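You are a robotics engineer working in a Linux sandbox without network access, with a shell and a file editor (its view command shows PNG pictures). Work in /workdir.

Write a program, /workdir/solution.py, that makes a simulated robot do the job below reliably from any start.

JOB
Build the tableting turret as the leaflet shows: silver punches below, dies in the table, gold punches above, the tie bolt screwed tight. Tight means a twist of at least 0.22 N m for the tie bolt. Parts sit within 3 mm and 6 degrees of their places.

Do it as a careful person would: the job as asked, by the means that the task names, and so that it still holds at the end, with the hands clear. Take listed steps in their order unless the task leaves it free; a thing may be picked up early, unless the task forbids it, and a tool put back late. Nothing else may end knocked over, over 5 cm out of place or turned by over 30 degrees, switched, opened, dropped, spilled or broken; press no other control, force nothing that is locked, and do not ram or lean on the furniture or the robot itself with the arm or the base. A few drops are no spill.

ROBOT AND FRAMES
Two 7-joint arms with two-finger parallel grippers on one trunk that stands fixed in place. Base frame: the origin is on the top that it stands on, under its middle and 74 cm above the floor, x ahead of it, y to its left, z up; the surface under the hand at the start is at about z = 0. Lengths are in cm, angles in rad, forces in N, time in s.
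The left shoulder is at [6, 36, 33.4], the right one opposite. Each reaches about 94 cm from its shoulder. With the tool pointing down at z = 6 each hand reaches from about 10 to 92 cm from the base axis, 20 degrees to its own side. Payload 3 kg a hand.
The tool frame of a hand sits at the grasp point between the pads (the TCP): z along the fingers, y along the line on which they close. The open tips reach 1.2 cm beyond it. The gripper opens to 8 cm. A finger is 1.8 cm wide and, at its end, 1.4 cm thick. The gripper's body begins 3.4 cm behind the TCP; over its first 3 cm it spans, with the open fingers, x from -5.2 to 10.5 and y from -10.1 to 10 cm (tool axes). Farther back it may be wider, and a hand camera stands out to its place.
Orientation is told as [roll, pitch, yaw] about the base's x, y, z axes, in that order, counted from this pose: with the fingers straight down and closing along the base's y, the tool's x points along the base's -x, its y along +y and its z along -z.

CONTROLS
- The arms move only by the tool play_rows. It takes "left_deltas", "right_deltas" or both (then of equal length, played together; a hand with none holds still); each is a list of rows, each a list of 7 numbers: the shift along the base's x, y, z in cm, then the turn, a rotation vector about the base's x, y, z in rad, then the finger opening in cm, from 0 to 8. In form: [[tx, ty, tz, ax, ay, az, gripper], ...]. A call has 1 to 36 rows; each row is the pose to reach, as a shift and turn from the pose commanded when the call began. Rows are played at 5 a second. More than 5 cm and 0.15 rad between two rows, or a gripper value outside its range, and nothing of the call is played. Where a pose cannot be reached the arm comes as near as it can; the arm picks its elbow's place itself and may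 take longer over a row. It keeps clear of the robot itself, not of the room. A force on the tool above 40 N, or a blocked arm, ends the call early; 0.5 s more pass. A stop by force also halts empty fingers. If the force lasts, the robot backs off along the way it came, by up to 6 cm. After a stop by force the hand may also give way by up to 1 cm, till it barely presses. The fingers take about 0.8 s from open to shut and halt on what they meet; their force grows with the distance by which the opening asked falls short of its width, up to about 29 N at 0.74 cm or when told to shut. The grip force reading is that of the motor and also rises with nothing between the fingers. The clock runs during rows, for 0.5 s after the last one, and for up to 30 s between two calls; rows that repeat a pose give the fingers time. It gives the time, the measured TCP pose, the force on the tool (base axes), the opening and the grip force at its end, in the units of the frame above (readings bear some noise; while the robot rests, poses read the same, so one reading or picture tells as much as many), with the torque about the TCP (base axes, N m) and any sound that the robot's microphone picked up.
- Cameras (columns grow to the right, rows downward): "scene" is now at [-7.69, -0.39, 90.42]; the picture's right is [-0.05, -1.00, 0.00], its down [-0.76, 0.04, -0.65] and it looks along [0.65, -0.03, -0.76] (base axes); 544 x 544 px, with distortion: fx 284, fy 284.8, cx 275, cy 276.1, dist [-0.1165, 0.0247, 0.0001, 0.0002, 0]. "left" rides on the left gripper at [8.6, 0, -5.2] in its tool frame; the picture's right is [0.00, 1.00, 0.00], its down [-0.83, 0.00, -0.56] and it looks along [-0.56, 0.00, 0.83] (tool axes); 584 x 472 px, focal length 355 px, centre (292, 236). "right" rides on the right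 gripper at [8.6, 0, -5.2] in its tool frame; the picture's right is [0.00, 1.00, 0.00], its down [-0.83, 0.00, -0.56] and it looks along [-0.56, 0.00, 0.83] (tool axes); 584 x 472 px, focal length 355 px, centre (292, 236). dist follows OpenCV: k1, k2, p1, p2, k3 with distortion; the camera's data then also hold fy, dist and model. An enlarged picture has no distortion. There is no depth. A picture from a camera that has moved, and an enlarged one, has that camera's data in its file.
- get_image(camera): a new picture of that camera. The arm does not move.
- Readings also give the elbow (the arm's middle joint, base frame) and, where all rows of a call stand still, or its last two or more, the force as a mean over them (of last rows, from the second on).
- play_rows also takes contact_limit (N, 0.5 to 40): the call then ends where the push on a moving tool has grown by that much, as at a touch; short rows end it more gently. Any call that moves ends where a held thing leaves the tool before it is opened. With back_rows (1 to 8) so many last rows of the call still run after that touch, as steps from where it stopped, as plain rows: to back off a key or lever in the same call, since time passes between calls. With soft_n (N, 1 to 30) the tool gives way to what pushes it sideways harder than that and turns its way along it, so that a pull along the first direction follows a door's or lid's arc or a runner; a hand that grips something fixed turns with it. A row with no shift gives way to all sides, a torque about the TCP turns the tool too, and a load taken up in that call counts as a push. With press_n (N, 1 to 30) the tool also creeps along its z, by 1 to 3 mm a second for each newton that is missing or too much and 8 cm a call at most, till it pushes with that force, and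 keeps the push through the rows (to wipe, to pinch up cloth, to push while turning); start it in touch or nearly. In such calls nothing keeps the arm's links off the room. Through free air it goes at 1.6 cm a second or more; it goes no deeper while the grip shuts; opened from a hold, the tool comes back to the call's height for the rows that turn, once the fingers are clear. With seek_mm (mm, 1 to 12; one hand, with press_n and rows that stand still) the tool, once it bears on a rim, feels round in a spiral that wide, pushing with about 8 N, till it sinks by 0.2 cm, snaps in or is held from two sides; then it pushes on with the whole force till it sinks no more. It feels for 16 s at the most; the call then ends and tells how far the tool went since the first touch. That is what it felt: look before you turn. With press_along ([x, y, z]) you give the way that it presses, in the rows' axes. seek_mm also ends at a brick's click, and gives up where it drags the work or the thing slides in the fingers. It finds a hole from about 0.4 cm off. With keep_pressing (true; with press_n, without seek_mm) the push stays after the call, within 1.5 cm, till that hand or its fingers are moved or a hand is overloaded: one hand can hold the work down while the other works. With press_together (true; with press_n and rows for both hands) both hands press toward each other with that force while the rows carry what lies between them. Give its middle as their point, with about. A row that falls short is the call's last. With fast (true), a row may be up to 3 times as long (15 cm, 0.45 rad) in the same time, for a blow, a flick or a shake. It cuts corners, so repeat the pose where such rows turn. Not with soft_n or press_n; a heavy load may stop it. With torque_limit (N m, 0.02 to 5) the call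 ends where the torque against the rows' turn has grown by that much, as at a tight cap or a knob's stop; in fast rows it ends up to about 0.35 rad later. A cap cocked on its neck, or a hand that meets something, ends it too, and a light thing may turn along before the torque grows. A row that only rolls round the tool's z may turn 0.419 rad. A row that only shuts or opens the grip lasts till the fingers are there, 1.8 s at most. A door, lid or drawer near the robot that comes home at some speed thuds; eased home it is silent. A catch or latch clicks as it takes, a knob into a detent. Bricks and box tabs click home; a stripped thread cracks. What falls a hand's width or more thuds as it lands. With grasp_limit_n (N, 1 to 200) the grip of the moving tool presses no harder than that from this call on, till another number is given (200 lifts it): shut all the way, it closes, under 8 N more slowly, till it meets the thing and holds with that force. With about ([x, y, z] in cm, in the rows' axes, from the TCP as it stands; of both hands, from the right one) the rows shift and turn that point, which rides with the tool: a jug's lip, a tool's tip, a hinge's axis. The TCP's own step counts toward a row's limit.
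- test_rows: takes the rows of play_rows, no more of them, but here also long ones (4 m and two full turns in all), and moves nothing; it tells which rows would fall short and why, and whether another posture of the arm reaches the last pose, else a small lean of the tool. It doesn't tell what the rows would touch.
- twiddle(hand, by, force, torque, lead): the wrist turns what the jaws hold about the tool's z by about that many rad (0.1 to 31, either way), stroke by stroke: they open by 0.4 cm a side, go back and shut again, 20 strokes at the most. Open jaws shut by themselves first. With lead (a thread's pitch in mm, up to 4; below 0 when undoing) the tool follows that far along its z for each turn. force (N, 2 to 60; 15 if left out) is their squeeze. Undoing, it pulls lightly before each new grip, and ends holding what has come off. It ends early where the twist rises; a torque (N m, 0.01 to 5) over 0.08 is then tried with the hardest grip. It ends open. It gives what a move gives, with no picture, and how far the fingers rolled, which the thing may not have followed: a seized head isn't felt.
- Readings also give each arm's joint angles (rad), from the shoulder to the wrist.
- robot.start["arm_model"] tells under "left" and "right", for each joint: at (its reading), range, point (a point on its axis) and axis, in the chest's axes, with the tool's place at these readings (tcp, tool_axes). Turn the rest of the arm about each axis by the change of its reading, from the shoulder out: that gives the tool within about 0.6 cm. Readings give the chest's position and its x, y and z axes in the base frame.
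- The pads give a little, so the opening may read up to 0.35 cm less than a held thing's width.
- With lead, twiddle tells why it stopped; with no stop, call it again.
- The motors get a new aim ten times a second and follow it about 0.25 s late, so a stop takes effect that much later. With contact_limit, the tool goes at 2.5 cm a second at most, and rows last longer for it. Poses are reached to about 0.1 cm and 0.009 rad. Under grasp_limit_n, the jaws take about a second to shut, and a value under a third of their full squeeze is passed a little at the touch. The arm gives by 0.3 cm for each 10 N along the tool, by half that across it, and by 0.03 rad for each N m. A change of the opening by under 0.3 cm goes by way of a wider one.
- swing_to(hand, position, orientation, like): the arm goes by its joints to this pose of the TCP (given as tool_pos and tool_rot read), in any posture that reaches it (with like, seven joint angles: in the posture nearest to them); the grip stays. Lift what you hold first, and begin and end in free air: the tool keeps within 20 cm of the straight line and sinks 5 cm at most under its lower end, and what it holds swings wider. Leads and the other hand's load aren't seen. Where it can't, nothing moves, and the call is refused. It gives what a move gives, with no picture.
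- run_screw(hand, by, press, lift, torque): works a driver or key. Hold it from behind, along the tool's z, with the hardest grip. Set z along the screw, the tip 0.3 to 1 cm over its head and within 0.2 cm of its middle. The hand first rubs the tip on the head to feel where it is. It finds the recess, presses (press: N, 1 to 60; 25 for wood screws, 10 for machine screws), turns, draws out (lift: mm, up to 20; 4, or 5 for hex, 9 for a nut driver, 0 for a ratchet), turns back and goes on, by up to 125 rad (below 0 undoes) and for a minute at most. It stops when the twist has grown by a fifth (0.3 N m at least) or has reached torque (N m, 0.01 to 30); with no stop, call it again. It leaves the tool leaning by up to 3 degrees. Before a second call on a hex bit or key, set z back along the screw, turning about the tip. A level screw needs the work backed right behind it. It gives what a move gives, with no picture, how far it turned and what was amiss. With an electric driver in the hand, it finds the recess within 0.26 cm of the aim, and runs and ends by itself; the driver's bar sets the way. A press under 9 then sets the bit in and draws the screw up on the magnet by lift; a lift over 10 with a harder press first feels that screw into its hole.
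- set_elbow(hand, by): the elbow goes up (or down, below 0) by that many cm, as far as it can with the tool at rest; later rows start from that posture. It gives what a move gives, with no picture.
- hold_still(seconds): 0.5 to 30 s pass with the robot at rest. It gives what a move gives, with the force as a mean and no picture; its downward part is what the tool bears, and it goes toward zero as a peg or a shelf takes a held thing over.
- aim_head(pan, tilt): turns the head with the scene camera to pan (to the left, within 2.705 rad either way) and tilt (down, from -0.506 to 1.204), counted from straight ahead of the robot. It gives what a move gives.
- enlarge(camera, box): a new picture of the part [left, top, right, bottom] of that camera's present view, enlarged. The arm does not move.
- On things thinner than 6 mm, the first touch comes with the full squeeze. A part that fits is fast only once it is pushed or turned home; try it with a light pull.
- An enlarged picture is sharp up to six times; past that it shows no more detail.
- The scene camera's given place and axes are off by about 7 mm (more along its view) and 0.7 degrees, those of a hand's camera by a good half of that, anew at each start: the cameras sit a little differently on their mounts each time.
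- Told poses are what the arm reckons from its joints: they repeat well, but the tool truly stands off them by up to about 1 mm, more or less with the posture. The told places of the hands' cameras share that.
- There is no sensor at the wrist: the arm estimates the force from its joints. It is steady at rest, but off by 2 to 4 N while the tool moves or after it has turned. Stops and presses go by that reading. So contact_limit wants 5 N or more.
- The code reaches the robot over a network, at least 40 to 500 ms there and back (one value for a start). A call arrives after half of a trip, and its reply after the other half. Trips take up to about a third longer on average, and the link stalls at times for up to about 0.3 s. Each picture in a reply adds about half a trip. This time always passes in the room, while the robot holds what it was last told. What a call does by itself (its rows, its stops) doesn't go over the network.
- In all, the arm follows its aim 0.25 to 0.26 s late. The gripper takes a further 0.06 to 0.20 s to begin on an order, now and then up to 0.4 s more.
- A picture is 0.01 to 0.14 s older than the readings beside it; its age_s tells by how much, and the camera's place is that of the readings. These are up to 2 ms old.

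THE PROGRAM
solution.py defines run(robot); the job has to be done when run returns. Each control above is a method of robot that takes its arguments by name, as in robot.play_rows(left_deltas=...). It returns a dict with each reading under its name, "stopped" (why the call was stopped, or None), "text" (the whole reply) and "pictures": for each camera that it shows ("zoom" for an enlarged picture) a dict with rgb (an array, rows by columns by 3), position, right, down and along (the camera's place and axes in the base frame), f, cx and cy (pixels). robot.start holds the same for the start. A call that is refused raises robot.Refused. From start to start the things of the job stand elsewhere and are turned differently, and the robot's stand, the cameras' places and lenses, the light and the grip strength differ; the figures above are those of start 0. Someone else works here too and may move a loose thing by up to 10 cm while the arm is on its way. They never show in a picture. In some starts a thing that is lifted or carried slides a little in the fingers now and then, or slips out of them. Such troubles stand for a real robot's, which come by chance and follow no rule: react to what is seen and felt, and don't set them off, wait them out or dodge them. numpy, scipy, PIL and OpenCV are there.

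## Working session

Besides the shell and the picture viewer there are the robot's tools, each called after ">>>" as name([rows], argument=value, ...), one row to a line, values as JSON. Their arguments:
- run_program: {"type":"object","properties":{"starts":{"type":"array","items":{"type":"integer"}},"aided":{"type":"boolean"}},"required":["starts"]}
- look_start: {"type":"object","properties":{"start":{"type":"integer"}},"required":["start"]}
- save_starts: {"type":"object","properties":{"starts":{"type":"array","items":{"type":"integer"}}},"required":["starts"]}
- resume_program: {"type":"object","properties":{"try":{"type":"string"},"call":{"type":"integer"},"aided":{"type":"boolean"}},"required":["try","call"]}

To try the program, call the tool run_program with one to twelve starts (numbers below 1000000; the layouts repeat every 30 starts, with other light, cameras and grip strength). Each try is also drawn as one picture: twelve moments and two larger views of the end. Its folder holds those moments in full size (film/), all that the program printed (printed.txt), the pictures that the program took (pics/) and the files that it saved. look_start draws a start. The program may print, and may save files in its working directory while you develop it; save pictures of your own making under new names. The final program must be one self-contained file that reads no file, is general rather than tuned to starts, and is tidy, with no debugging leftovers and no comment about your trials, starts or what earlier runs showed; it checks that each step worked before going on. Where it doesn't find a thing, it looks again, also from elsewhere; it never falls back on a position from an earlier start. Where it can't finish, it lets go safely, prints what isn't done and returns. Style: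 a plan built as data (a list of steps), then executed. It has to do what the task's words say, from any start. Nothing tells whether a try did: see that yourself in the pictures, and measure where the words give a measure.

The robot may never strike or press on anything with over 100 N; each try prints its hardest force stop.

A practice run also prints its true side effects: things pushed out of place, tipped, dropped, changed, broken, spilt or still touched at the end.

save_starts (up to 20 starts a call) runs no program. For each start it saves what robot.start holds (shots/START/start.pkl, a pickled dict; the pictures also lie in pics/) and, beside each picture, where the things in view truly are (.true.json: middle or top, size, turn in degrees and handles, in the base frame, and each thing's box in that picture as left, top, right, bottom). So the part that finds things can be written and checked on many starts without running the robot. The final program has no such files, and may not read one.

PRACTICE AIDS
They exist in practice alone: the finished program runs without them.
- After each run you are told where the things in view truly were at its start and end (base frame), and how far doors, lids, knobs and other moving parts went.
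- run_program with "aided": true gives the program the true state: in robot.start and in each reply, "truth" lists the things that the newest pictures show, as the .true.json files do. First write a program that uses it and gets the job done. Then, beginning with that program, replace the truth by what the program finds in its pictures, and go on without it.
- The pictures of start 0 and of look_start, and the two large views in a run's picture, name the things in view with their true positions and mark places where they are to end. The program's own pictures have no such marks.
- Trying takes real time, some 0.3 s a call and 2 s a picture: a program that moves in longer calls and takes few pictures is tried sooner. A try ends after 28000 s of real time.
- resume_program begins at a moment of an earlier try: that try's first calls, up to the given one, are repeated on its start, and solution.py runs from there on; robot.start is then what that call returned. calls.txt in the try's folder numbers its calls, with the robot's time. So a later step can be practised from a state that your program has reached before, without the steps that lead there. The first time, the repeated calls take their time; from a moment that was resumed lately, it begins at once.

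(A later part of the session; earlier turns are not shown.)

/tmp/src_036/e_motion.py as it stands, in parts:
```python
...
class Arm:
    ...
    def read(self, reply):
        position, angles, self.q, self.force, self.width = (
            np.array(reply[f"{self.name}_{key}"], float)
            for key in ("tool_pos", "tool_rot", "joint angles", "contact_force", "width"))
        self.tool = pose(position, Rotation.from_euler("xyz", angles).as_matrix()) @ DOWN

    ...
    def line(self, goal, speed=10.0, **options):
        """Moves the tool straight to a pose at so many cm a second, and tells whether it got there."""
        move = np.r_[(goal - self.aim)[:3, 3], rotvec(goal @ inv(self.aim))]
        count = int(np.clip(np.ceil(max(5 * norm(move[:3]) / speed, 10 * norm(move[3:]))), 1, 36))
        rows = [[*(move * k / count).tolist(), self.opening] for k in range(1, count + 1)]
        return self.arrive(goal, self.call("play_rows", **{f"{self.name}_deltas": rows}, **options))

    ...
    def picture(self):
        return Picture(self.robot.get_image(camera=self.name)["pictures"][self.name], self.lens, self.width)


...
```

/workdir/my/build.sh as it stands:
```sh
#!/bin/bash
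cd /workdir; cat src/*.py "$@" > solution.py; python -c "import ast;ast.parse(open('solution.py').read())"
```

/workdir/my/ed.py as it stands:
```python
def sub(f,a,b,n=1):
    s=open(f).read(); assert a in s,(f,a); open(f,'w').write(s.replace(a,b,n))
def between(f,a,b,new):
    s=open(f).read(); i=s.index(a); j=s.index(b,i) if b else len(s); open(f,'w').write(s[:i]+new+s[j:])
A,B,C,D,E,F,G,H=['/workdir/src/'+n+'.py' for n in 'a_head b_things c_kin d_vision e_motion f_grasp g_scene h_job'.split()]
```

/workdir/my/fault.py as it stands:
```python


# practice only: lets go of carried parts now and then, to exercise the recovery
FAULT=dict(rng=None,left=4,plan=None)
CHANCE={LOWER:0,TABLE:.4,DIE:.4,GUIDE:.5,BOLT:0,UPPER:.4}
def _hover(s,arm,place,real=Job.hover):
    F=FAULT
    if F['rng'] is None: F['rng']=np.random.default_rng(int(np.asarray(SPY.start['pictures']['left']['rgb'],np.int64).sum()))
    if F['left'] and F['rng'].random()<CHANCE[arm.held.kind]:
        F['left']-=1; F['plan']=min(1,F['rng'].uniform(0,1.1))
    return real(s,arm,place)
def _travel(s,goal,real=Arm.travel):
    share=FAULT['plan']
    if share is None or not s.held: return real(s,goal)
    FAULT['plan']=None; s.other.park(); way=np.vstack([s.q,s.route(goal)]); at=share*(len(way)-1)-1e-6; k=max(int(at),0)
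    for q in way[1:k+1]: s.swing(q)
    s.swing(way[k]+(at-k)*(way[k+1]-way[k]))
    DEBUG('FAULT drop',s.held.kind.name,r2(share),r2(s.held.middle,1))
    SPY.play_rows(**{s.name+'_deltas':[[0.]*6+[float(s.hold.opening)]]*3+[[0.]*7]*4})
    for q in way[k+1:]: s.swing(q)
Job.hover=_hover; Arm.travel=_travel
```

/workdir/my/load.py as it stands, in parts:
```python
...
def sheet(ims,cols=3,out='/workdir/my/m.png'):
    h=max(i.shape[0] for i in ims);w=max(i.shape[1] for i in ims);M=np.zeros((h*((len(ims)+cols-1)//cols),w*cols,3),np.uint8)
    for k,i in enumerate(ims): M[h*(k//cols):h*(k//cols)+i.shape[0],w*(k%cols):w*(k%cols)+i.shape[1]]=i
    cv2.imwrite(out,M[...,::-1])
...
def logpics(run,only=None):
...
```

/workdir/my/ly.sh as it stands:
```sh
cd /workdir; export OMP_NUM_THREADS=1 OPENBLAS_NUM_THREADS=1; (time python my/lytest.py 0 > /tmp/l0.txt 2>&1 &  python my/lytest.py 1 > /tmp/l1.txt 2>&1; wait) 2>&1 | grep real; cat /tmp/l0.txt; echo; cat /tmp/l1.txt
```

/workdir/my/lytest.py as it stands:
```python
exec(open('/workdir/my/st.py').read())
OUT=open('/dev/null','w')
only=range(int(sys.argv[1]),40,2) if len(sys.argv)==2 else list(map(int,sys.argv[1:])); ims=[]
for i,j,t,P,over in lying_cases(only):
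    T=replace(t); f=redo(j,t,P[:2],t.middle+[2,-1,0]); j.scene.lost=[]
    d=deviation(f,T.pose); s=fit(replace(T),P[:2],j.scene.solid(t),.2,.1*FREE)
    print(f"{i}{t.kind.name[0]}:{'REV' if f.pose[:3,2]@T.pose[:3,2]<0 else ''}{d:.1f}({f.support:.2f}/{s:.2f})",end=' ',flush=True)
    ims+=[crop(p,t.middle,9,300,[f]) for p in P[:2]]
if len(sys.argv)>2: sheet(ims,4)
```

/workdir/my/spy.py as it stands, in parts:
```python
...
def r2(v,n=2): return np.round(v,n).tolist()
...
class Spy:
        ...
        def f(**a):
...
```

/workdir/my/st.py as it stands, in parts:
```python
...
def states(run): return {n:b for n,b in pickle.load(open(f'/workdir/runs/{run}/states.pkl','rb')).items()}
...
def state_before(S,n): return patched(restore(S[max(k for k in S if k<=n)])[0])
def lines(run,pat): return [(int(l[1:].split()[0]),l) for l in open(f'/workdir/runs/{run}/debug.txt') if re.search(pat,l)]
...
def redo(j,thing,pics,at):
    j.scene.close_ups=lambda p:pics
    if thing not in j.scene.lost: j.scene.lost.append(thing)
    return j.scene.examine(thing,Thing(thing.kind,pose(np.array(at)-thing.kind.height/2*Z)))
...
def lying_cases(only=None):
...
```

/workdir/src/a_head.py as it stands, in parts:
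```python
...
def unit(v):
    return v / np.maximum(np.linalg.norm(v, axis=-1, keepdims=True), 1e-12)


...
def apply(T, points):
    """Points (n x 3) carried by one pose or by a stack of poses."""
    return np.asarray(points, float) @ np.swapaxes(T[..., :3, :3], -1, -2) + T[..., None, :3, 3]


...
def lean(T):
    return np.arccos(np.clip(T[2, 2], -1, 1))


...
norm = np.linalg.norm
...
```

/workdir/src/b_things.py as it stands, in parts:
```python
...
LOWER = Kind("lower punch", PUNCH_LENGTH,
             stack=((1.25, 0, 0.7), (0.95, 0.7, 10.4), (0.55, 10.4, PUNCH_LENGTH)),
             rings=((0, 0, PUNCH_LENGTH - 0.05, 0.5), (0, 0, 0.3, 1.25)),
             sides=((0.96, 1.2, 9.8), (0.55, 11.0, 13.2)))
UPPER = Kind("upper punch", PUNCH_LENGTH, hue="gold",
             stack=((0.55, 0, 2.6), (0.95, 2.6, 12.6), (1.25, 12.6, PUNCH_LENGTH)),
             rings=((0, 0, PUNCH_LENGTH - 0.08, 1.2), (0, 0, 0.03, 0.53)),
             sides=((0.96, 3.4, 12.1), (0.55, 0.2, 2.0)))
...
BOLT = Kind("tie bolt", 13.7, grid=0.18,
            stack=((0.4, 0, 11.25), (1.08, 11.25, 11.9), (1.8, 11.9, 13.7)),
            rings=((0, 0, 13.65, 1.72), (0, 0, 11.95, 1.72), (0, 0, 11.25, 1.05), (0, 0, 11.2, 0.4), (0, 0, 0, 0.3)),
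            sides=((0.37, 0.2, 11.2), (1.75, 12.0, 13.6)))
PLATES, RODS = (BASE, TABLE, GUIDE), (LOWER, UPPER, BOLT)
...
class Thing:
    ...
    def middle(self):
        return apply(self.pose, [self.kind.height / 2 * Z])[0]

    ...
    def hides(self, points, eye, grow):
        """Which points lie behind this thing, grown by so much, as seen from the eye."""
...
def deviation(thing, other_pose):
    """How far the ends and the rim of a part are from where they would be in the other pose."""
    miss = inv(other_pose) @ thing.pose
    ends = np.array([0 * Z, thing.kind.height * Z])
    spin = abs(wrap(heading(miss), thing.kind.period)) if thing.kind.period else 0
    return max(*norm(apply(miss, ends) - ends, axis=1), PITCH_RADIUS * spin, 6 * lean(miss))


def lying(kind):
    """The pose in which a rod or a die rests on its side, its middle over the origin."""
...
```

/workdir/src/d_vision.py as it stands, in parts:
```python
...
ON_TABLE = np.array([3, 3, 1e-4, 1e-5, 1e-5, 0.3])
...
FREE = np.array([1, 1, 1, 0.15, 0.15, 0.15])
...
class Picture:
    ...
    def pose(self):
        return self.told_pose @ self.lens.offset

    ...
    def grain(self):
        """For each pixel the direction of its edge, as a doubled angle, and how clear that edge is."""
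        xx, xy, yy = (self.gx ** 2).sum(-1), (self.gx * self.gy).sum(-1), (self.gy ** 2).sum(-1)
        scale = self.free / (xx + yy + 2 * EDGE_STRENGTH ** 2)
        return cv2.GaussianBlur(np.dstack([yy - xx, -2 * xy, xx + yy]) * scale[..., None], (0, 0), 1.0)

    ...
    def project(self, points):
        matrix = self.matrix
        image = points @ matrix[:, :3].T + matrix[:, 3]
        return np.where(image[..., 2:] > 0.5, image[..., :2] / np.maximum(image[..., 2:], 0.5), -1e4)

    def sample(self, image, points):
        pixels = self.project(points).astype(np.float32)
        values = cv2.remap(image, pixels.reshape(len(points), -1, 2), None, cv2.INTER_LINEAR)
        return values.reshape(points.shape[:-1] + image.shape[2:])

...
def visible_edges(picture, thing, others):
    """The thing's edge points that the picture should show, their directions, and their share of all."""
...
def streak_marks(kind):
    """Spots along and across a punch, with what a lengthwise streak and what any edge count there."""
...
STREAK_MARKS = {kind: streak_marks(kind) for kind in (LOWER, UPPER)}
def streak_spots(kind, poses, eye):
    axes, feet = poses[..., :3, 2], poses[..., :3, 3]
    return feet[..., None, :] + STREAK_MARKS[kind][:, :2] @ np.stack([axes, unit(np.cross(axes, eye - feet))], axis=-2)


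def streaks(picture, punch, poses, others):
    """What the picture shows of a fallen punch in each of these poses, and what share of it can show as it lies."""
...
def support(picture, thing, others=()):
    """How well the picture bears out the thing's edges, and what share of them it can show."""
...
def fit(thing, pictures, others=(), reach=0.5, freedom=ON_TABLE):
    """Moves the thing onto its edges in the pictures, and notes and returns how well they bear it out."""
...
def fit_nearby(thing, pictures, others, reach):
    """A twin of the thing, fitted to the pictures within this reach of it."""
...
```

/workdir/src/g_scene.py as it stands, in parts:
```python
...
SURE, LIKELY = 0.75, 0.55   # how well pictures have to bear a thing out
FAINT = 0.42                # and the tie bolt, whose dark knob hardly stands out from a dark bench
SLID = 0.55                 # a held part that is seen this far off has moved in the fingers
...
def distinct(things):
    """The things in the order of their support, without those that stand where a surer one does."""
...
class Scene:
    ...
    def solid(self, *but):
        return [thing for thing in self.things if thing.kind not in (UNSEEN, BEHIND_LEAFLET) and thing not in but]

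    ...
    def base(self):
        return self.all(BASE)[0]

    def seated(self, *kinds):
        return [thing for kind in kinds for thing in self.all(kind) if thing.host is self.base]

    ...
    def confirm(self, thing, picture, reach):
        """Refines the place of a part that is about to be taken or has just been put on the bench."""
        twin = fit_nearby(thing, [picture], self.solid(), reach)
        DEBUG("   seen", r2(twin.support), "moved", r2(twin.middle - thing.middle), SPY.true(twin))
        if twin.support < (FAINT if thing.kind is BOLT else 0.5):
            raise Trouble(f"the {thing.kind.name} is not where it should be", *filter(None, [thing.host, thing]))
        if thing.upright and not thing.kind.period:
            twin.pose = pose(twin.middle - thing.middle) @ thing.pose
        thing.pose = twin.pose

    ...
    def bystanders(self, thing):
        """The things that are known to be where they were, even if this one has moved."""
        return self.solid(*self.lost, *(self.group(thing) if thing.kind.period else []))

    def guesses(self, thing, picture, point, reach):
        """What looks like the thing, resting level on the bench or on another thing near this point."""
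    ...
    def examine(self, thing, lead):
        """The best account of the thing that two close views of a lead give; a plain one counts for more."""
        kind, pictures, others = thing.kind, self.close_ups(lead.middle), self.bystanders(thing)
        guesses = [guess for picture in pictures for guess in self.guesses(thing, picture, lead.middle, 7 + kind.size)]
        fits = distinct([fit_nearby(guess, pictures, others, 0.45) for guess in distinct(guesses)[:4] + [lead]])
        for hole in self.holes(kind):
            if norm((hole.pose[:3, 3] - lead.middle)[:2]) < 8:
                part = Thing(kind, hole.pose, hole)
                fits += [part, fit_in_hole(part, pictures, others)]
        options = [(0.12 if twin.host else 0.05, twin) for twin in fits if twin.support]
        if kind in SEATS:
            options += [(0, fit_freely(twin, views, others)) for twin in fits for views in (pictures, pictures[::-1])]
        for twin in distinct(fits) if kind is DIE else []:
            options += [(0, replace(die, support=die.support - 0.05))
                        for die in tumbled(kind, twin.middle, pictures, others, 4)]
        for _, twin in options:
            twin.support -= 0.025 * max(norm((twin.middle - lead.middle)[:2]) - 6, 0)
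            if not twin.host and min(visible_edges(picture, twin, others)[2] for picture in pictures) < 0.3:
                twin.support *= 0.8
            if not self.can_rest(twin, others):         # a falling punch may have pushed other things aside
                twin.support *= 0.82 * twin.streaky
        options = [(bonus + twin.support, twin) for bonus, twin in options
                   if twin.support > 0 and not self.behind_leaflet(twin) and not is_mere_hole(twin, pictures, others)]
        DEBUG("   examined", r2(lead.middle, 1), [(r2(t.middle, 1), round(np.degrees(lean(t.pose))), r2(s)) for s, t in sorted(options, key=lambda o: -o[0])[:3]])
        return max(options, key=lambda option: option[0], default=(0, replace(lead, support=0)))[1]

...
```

View /workdir/my/m.png

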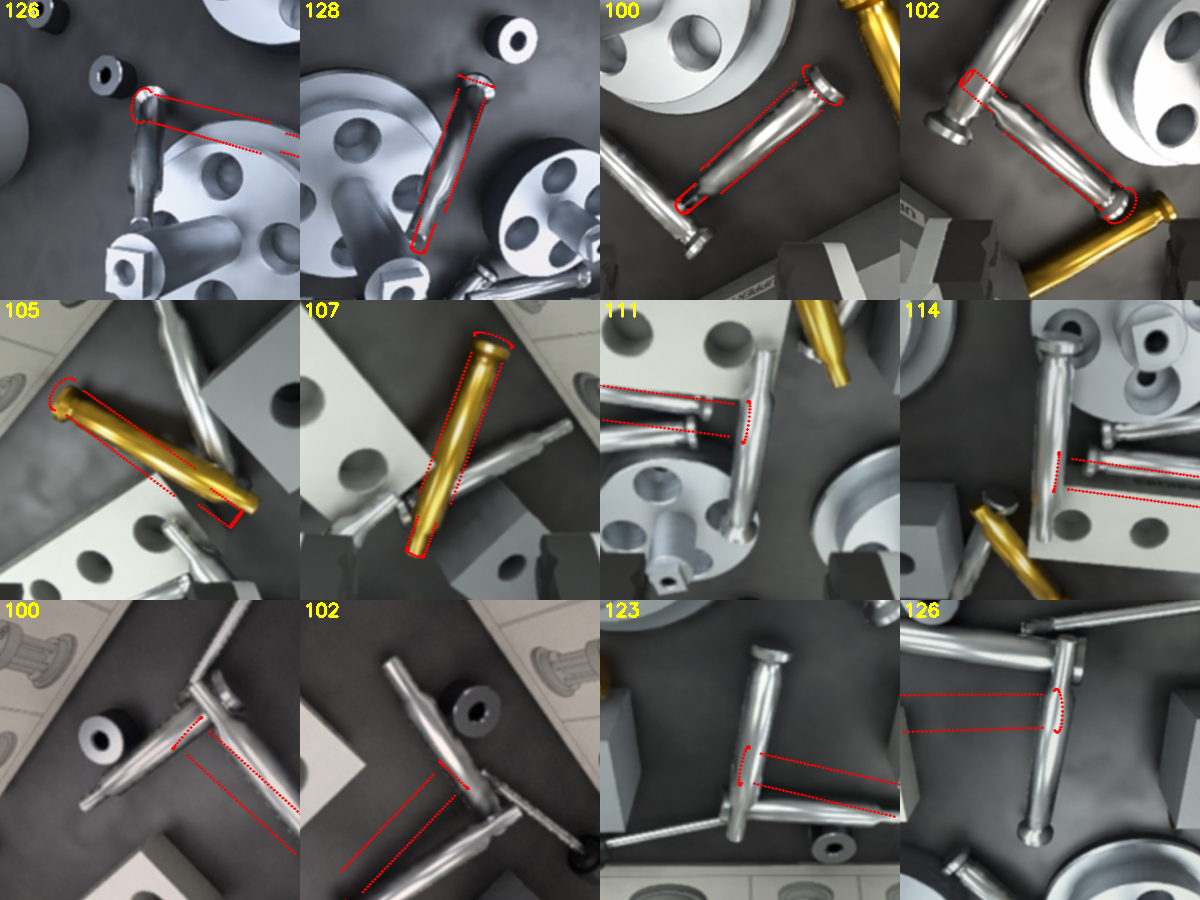

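```bash
cd /workdir; cat > /tmp/t.py <<'EOF'
exec(open('/workdir/my/st.py').read())
for i,j,t,P,over in lying_cases([13,23,26]):
    T=replace(t); f=redo(j,t,P[:2],t.middle+[2,-1,0]); o=j.scene.bystanders(t); j.scene.lost=[]
    print(i,r2(T.middle,1),r2(f.middle,1),r2(f.support),[r2(support(p,f,o)) for p in P[:2]],[r2(support(p,f,[])) for p in P[:2]],np.linalg.det(f.pose), P[0].grain.dtype)
    print('   others',[(x.kind.name,r2(x.middle,1)) for x in o if x.kind in RODS and not x.upright])
EOF
export OMP_NUM_THREADS=1 OPENBLAS_NUM_THREADS=1; python /tmp/t.py; grep -n "def crop" -A8 my/load.py my/st.py my/spy.py
```

```text
[0 0s cpu9]    examined [60.3, -12.2, 2.4] [([57.8, -11.5, 2.7], 107, 0.7), ([57.2, -9.7, -0.2], 76, 0.56), ([57.4, -11.0, 3.7], 61, 0.54)]
13 [58.3, -11.2, 2.4] [57.8, -11.5, 2.7] 0.7 [[0.63, 1.0], [0.76, 1.0]] [[0.59, 1.0], [0.87, 1.0]] 0.9999999999999996 float32
   others [('tie bolt', [58.9, 33.4, 1.2]), ('lower punch', [69.6, -23.4, 1.1]), ('lower punch', [68.6, -13.6, 3.9]), ('lower punch', [57.5, -7.2, 1.1]), ('lower punch', [65.8, -22.4, 1.1])]
[0 0s cpu16]    examined [57.1, -12.6, 1.0] [([62.3, -9.3, -0.0], 91, 0.64), ([62.0, -9.1, -0.4], 94, 0.63), ([55.2, -12.0, 1.1], 92, 0.6)]
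23 [55.1, -11.6, 1.0] [62.3, -9.3, -0.0] 0.64 [[0.96, 0.68], [0.64, 0.85]] [[0.65, 1.0], [0.61, 0.85]] 1.0000000000000002 float32
   others [('tie bolt', [54.3, -1.7, 1.2]), ('upper punch', [65.4, 7.8, 1.1]), ('lower punch', [82.4, -12.5, 1.1]), ('lower punch', [61.0, -7.0, 2.0])]
[0 0s cpu23]    examined [63.0, -8.0, 2.0] [([58.5, -12.8, 2.6], 75, 0.68), ([60.7, -7.0, 1.1], 92, 0.67), ([61.0, -7.1, 2.4], 85, 0.67)]
26 [61.0, -7.0, 2.0] [58.5, -12.8, 2.6] 0.68 [[0.64, 0.95], [0.74, 1.0]] [[0.51, 0.95], [0.74, 1.0]] 1.0 float32
   others [('tie bolt', [54.3, -1.7, 1.2]), ('lower punch', [55.1, -11.6, 1.0]), ('upper punch', [65.4, 7.8, 1.1]), ('lower punch', [82.4, -12.5, 1.1])]
my/load.py:32:def crop(p,point,half=9,size=380,things=()):
my/load.py-33-    c=p.project(np.array([point],float))[0];r=half*p.f/norm(p.eye-point);s=size/2/r
my/load.py-34-    im=cv2.warpAffine(p.rgb.clip(0,255).astype(np.uint8),np.array([[s,0,size/2-s*c[0]],[0,s,size/2-s*c[1]]]),(size,size),flags=cv2.INTER_CUBIC)
my/load.py-35-    for t in things:
my/load.py-36-        for u,v in (p.project(visible_edges(p,t,())[0])-c)*s+size/2: cv2.circle(im,(int(u*8),int(v*8)),6,(255,0,0),-1,cv2.LINE_AA,3)
my/load.py-37-    return cv2.putText(im,str(getattr(p,'n','')),(3,16),0,.6,(255,255,0),2)
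my/load.py-38-def seeing(P,point): return sorted([p for p in P if p.sample(p.free,np.array([point],float))[0]],key=lambda p:norm(p.eye-point))
```

```bash
cd /workdir; cat > /tmp/t.py <<'EOF'
exec(open('/workdir/my/st.py').read())
ims=[]
for i,j,t,P,over in lying_cases([26]):
    T=replace(t); f=redo(j,t,P[:2],t.middle+[2,-1,0]); o=j.scene.bystanders(t); j.scene.lost=[]
    m=STREAK_MARKS[f.kind]
    for p in P[:2]:
        s=streak_spots(f.kind,f.pose,p.eye); v=p.sample(p.grain,s)
        run=unit(np.diff(p.project(apply(f.pose,[6*Z,7*Z])),axis=0)[0])@[1,1j]; a=(v@[1,1j,0]*np.conj(run)**2).real
        print([(w,int((m[:,2]==w).sum()),r2(a[m[:,2]==w].mean()),r2(v[m[:,2]==w,2].mean())) for w in np.unique(m[:,2])])
        im=p.rgb.clip(0,255).astype(np.uint8).copy()
        for (u,w),k in zip(p.project(s),m[:,2]): cv2.circle(im,(int(u),int(w)),1,(255,0,0) if k>0 else (0,255,0),-1)
        ims.append(im)
sheet(ims,2)
EOF
export OMP_NUM_THREADS=1 OPENBLAS_NUM_THREADS=1; python /tmp/t.py
```

```text
[0 0s cpu10]    examined [63.0, -8.0, 2.0] [([58.5, -12.8, 2.6], 75, 0.68), ([60.7, -7.0, 1.1], 92, 0.67), ([61.0, -7.1, 2.4], 85, 0.67)]
[(np.float32(-2.5), 23, -0.56, 0.6200000047683716), (np.float32(-2.2), 46, 0.24, 0.4300000071525574), (np.float32(1.0), 115, 0.19, 0.36000001430511475)]
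[(np.float32(-2.5), 23, -0.61, 0.8299999833106995), (np.float32(-2.2), 46, -0.03, 0.10999999940395355), (np.float32(1.0), 115, 0.11, 0.20999999344348907)]
```

View /workdir/my/m.png

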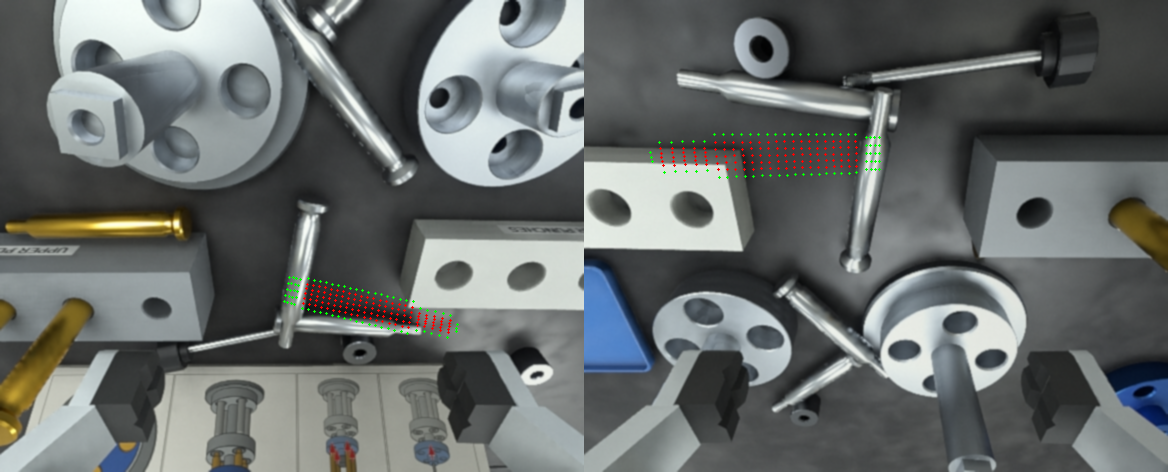

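```bash
cd /workdir; cat > /tmp/t.py <<'EOF'
exec(open('/workdir/my/st.py').read())
R=[]
for i,j,t,P,over in lying_cases():
    if i==20: continue
    o=j.scene.solid(t); f=replace(t); fit(f,P[:2],o,.3,FREE); m=STREAK_MARKS[f.kind]
    for k,p in enumerate(P[:2]+over):
        g=replace(f)
        if k>1:
            if streaks(p,g,g.pose[None],o)[1]<.9: continue
            fit(g,[p],o,.4)
        s=streak_spots(g.kind,g.pose,p.eye); v=p.sample(p.grain,s)
        run=unit(np.diff(p.project(apply(g.pose,[6*Z,7*Z])),axis=0)[0])@[1,1j]; a=(v@[1,1j,0]*np.conj(run)**2).real
        h=m[:,3]>0
        R.append((k>1,a[m[:,2]==1].mean(),a[~h&(m[:,2]<0)].mean(),(a[~h]@m[~h,2])/(m[:,2]==1).sum(),(v[h,2]-a[h]).mean()/2))
R=np.array(R)
for k in(0,1): print(k,(R[:,0]==k).sum(),'\n',np.percentile(R[R[:,0]==k,1:],[0,10,50,90],axis=0).round(2))
EOF
export OMP_NUM_THREADS=1 OPENBLAS_NUM_THREADS=1; python /tmp/t.py
```

```text
0 70 
 [[ 0.3  -0.04  0.25  0.25]
 [ 0.51 -0.01  0.46  0.31]
 [ 0.68  0.11  0.56  0.4 ]
 [ 0.74  0.22  0.65  0.49]]
1 29 
 [[0.45 0.01 0.35 0.28]
 [0.69 0.08 0.44 0.39]
 [0.74 0.2  0.55 0.52]
 [0.78 0.33 0.66 0.57]]
```

```bash
cd /workdir; cat > /tmp/e.py <<'EOF'
exec(open('/workdir/my/ed.py').read())
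between(D,'def streak_marks(','STREAK_MARKS = ','''def streak_marks(kind):
    """Spots along and across a punch, with what a lengthwise streak counts there; those at its ends come with 0."""
    (head, *span), across = max(kind.stack), np.linspace(-0.85, 0.85, 5)
    marks = [(np.mean(span) + z, off, 0) for z in (-0.45, -0.15, 0.15, 0.45) for off in head * across]
    marks += [(-0.25 if span[0] else kind.height + 0.25, off, 0) for off in (-0.25, 0, 0.25)]
    for radius, bottom, top in kind.stack:
        for z in np.linspace(bottom + 0.3, top - 0.3, int(2 * (top - bottom))):
            if abs(z - np.mean(span)) > 1:
                marks += [(z, off, 1) for off in radius * across]
                marks += [(z, side * (radius + 0.3), -2.2) for side in (-1, 1)]
    return np.array(marks)


''')
between(D,'def streaks(','def support(','''def streaks(picture, punch, poses, others):
    """What the picture shows of a fallen punch in each of these poses, and what share of it can show as it lies.

    Streaks have to run along its shank but not beside that, and edges across its ends. Other rods are blanked out.
    """
    weights, eye = STREAK_MARKS[punch.kind][:, 2], picture.eye
    spots, grain = streak_spots(punch.kind, punch.pose, eye), picture.grain.copy()
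    seen = picture.sample(picture.free, spots) > 0
    for other in [other for other in others if other is not punch]:
        seen &= ~other.hides(spots + unit(eye - spots), eye, 0.05)
        ends = picture.project(apply(other.pose, [Z, (other.kind.height - 1) * Z])).astype(int)
        if other.kind in RODS and np.abs(ends).max() < 5000:
            cv2.line(grain, *map(tuple, ends.tolist()), 0, 1 + int(1.9 * picture.f / norm(other.middle - eye)))
    run = unit(np.diff(picture.project(apply(poses, [6 * Z, 7 * Z])), axis=1)) @ [1, 1j]
    values = picture.sample(grain, streak_spots(punch.kind, poses, eye))
    along = (values @ [1, 1j, 0] * np.conj(run) ** 2).real
    across = np.where(seen, values[..., 2] - along, 0.5)[:, weights == 0].mean(1).clip(0, 1)
    weights = weights * seen / weights.clip(0).sum()
    return along @ weights * (0.7 + across), weights.clip(0).sum()


''')
EOF
python /tmp/e.py; bash my/ly.sh
```

```text
real	2m51.869s
0l:0.6(0.82/0.80) 2l:0.2(0.77/0.81) 4l:0.3(0.75/0.74) 6u:0.5(0.89/0.87) 8u:0.3(0.82/0.83) 10l:0.4(1.00/0.99) 12l:0.5(0.97/0.96) 14l:0.7(0.73/0.89) 16l:0.3(0.84/0.84) 18l:0.5(1.00/1.00) 20l:REV13.1(0.91/0.50) 22u:0.3(0.84/0.87) 24u:0.4(0.82/0.81) 26l:0.4(0.82/0.83) 28l:0.6(0.83/0.83) 30l:0.5(0.84/0.79) 32l:0.4(0.99/0.99) 34l:0.8(1.04/1.01) 
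1u:0.6(0.72/0.70) 3l:0.4(0.86/0.86) 5l:1.0(0.89/0.91) 7l:0.3(0.71/0.73) 9l:0.5(0.96/0.96) 11l:0.4(0.91/0.91) 13u:0.4(0.75/0.75) 15l:0.3(0.81/0.81) 17u:0.5(0.87/0.87) 19l:2.9(0.77/0.84) 21l:0.2(0.88/0.89) 23l:0.6(0.52/0.69) 25l:0.5(1.07/1.07) 27l:0.4(0.77/0.75) 29l:0.5(0.81/0.77) 31l:0.3(0.99/0.99) 33l:0.3(0.88/0.87) 35l:0.5(0.82/0.82) 
```

```bash
cd /workdir; cat > /tmp/e.py <<'EOF'
exec(open('/workdir/my/ed.py').read())
sub(G,"twin.support *= 0.82 * twin.streaky","twin.support *= 0.9 * (twin.streaky and abs(twin.pose[2, 2]) < 0.4)")
EOF
python /tmp/e.py; cat my/reex.py; sed -n 20,31p my/load.py; for d in runs/03[0-8]* runs/02[6-9]*; do [ -f $d/states.pkl ] && echo -n "$(basename $d):$(grep -c examined $d/debug.txt) "; done
```

```text
# re-runs every examine of some runs with the present code
exec(open('/workdir/my/st.py').read())
DEBUG=lambda *a:None
for a in sys.argv[1:]:
    run,top=(a+':9999').split(':')[:2];S=states(run);P=None
    for n,l in lines(run,'examined'):
        if n>int(top): break
        at=eval(re.search(r'examined (\[.*?\])',l)[1]);P=logpics(run,range(n-9,n+1))[-2:];j=state_before(S,n-1)
        if not j.scene.lost: j.scene.lost=[t for t in j.things if norm(t.middle-at)<.3]
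        if not j.scene.lost: j.scene.lost=j.loose(DIE)[:1]
        if not j.scene.lost: continue
        t=j.scene.lost[0];j.scene.close_ups=lambda p:P
        lead=t if norm(t.middle-at)<.2 else Thing(t.kind,pose(np.array(at)-t.kind.height/2*Z))
        f=j.scene.examine(t,lead);print(run[9:],n,t.kind.name,r2(at,0),'->',r2(f.middle,1),round(np.degrees(lean(f.pose))),r2(f.support),SPY.true(f,(P[0].truth or [])+(P[1].truth or [])) if f.support>.5 else '',flush=True)
def logpics(run,only=None):
    D=pickle.load(open(f'/workdir/runs/{run}/log.pkl','rb'));st=D['start'];L={h:Lens(S0['pictures'][h] if 'pictures' not in st or h not in st['pictures'] else st['pictures'][h],toolof(st if h in st.get('pictures',{}) else S0,h)) for h in('left','right')};P=[]
    for i,(k,a,r) in enumerate(D['log']):
        if k=="get_image" and only and i+1 not in only: continue
        if k=="get_image" and a["camera"] in L:
            p=Picture(r['pictures'][a['camera']],L[a['camera']],st[a['camera']+'_width']);p.n=i+1;p.truth=r.get('truth');P.append(p)
        elif isinstance(r,dict) and 'left_width' in r: st=r
    import re,ast
    c=re.findall(r'calibrated \d+ (.*)',open(f'/workdir/runs/{run}/debug.txt').read())
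    if c:
        for h,e in zip(L,ast.literal_eval(c[-1])): L[h].error=np.array(e)/[1,1,1,100,100,100,100]
    return P
030_start45:1 030_start46:0 030_start49:0 030_start60:0 030_start64:2 030_start65:1 030_start66:0 030_start69:3 030_start71:5 030_start72:0 030_start78:0 030_start84:3 031_start40:1 031_start43:1 031_start50:5 031_start51:0 031_start52:41 031_start53:1 031_start55:1 031_start58:0 031_start62:2 031_start63:0 031_start71:0 031_start74:0 032_start52:0 033_start52:0 034_start52:0 035_start70:1 035_start73:0 035_start75:0 035_start76:1 035_start77:2 035_start79:0 035_start80:1 035_start82:0 035_start85:0 035_start87:0 035_start88:0 035_start89:1 037_start101:2 037_start92:1 037_start96:1 038_start100:0 038_start35:0 038_start41:0 038_start84:0 038_start92:0 038_start95:0 038_start97:0 038_start98:0 026_start47:0 026_start59:0 026_start68:1 026_start86:6 027_start32:9 027_start35:29 027_start36:10 028_start37:21 028_start39:7 028_start42:8 029_start30:25 029_start33:1 029_start34:5 029_start41:12 029_start44:3 029_start48:23 029_start54:0 029_start57:0 
```

```bash
cd /workdir; cat > my/uptest.py <<'EOF'
# upright punches in the inspection close-ups: is any taken for a fallen one? and false leads in all pictures
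exec(open('/workdir/my/st.py').read())
DEBUG=lambda *a:None
for run in sys.argv[1:]:
    S=states(run); out=[]
    for pat,kind in (('check the lower',LOWER),('check the upper',UPPER)):
        L=lines(run,pat)
        if not L: continue
        n=L[0][0]; P=logpics(run,range(n+1,n+14))[:2]; j=state_before(S,n)
        if len(P)<2: continue
        j.scene.close_ups=lambda p:P
        for t in j.scene.seated(kind)[:2]:
            j.scene.lost=[t]; f=j.scene.examine(t,t); out.append(f"{kind.name[0]}{deviation(f,t.pose):.1f}({f.support:.2f})")
        # one more punch is missing: what is the best false account?
        j.scene.lost=[]; ghost=Thing(kind,pose(j.base.middle*[1,1,0]+[-10,0,0])@lying(kind)); f=j.scene.examine(ghost,ghost)
        out.append(f"ghost {f.support:.2f}/{np.degrees(lean(f.pose)):.0f} lead {max([0]+[g.support for p in P for g in j.scene.guesses(ghost,p,ghost.middle,26) if g.streaky]):.2f} |")
    print(run,*out,flush=True)
EOF
export OMP_NUM_THREADS=1 OPENBLAS_NUM_THREADS=1; time (python my/uptest.py 035_start73 035_start75 035_start79 035_start82 > /tmp/l0.txt 2>&1 & python my/uptest.py 035_start85 035_start87 035_start88 031_start51 > /tmp/l1.txt 2>&1; wait); cat /tmp/l0.txt /tmp/l1.txt
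```

```text
035_start73 l0.1(0.83) l0.1(0.86) ghost 0.02/92 lead 0.44 | u0.1(0.95) u0.1(0.91) ghost 0.03/88 lead 0.00 |
035_start75 l0.0(0.86) l0.0(0.94) ghost 0.06/92 lead 0.64 | u0.1(0.96) u0.0(0.95) ghost 0.01/88 lead 0.00 |
035_start79 l0.0(0.90) l0.1(0.87) ghost 0.17/146 lead 0.45 | u0.1(0.94) u0.0(0.92) ghost 0.01/88 lead 0.00 |
035_start82 l0.0(0.79) l0.1(0.83) ghost 0.15/92 lead 0.43 | u0.1(0.96) u0.0(0.92) ghost 0.26/0 lead 0.00 |
035_start85 l0.0(0.88) l0.1(0.91) ghost 0.32/92 lead 0.41 | u0.1(0.94) u0.2(0.92) ghost 0.17/0 lead 0.00 |
035_start87 l0.0(0.80) l0.1(0.89) ghost 0.24/35 lead 0.50 | u0.1(0.94) u0.1(0.96) ghost 0.04/88 lead 0.00 |
035_start88 l0.1(0.88) l0.0(0.94) ghost 0.30/92 lead 0.42 | u0.1(0.98) u0.0(0.96) ghost 0.31/0 lead 0.00 |
031_start51 l0.0(0.88) l0.0(0.88) ghost 0.24/0 lead 0.52 | u0.1(0.97) u0.0(0.92) ghost 0.42/0 lead 0.00 |
real	2m45.024s
user	5m19.112s
sys	0m2.442s
```

```bash
cd /workdir; cat > /tmp/t.py <<'EOF'
exec(open('/workdir/my/st.py').read())
DEBUG=lambda *a:None
for i,j,t,P,over in lying_cases(range(int(sys.argv[1]),40,2)):
    j.scene.lost=[t]; out=[]
    for p in over[:3]:
        if visible_edges(p,t,j.scene.solid(t))[2]<.6: continue
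        g=distinct(j.scene.guesses(t,p,t.middle+[8,-5,0],26))[:2]
        out.append('/'.join(f"{'*' if norm(x.middle-t.middle)<5 else ''}{x.support:.2f}" for x in g))
    j.scene.lost=[]
    f=replace(t); fit(f,P[:2],j.scene.solid(t),.3,FREE if t.middle[2]>1.4 else ON_TABLE)
    c=[fit_nearby(f,[p],j.scene.solid(t),.45) for p in P[2:3]]
    print(i,*out,'near',*[f"{x.support:.2f} {deviation(x,t.pose):.1f}" for x in c],end=' | ',flush=True)
EOF
export OMP_NUM_THREADS=1 OPENBLAS_NUM_THREADS=1; time (python /tmp/t.py 0 > /tmp/l0.txt 2>&1 & python /tmp/t.py 1 > /tmp/l1.txt 2>&1; wait); cat /tmp/l0.txt; echo; cat /tmp/l1.txt
```

```text
0 *1.01/*0.69 *0.93/*0.77 near 0.71 0.6 | 2 0.54/0.53  near 0.78 0.1 | 4 0.54/0.53 *0.78 near 0.75 0.3 | 6 *0.79 *0.72 near 0.82 0.2 | 8 *0.84 *0.94/0.77 near 0.83 0.3 | 10 *1.14/*0.83 *0.98/0.47 near 0.81 0.4 | 12 *0.82/0.51 *1.07/*0.80 near 1.13 0.1 | 14 *0.97/0.60 *0.96/*0.72 near 1.00 0.7 | 16 *1.10/*0.67 *0.74/*0.55 near 0.86 0.3 | 18 0.83/0.77 near 0.91 0.5 | 20 *1.12/*0.82 *1.01/*0.81 near 0.63 2.0 | 22 *0.92/*0.80  near 0.67 0.4 | 24 *0.69/*0.64 near 0.58 1.6 | 26 *0.94/*0.77 *0.81/*0.62 near 0.70 0.5 | 28 near | 30 near | 32 near | 34 near | 
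1 *0.77 near 0.52 0.5 | 3 *0.97/0.54 *0.82/0.39 near 0.68 0.3 | 5 *1.10/*0.85 *0.93/*0.60 near 0.92 0.3 | 7 0.48 *0.85 near 0.78 0.3 | 9 *1.16/*0.90 *0.99/*0.62 near 0.84 0.2 | 11 *0.79/*0.73 *1.04/0.60 near 0.80 0.4 | 13 *0.65 *0.76 near 0.65 0.4 | 15 0.51/0.32 0.50 near 0.81 0.3 | 17 *0.73 *0.61 near 0.96 0.2 | 19 0.77/*0.71 near 0.74 0.2 | 21 *1.03/*0.69 *1.01/0.71 near | 23 0.60/*0.59 0.41/0.36 near 0.57 1.5 | 25 *0.92/*0.72 *1.05/0.88 near 0.99 0.8 | 27 near | 29 near | 31 near | 33 near | 35 near | 
real	0m58.567s
user	1m50.830s
sys	0m1.403s
```

```bash
cd /workdir; cat > /tmp/e.py <<'EOF'
exec(open('/workdir/my/ed.py').read())
sub(G,"(FAINT if thing.kind is BOLT else 0.5)","(FAINT if thing.kind is BOLT or thing.streaky else 0.5)")
sub(G,"# and the tie bolt, whose dark knob hardly stands out from a dark bench","# and a fallen punch or the tie bolt, which hardly stand out from a dark bench")
EOF
python /tmp/e.py; sed -i 's/^CHANCE=.*/CHANCE={LOWER:.35,TABLE:0,DIE:0,GUIDE:0,BOLT:.3,UPPER:.3}/; s/left=4/left=3/' my/fault.py; cat my/dev.py; my/build.sh my/spy.py my/fault.py my/dev.py
```

```text
def run(robot,real=run):
    R=Spy(robot)
    try:
        if 'RESUME' in globals():
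            global PLAN
            R.n=RESUME[0]; job,what=restore(base64.b64decode(RESUME[1])); PLAN=PLAN[:[s.what for s in PLAN].index(what)+RESUME[2]]
            DEBUG("calibrated",0,[(a.lens.error * [1, 1, 1, 100, 100, 100, 100]).round(2).tolist() for a in job.arms])
            Job.__init__=lambda s,r:s.__dict__.update(job.__dict__)
        real(R)
    except SystemExit as e: print('EXIT',e)
    finally: R.save()
```

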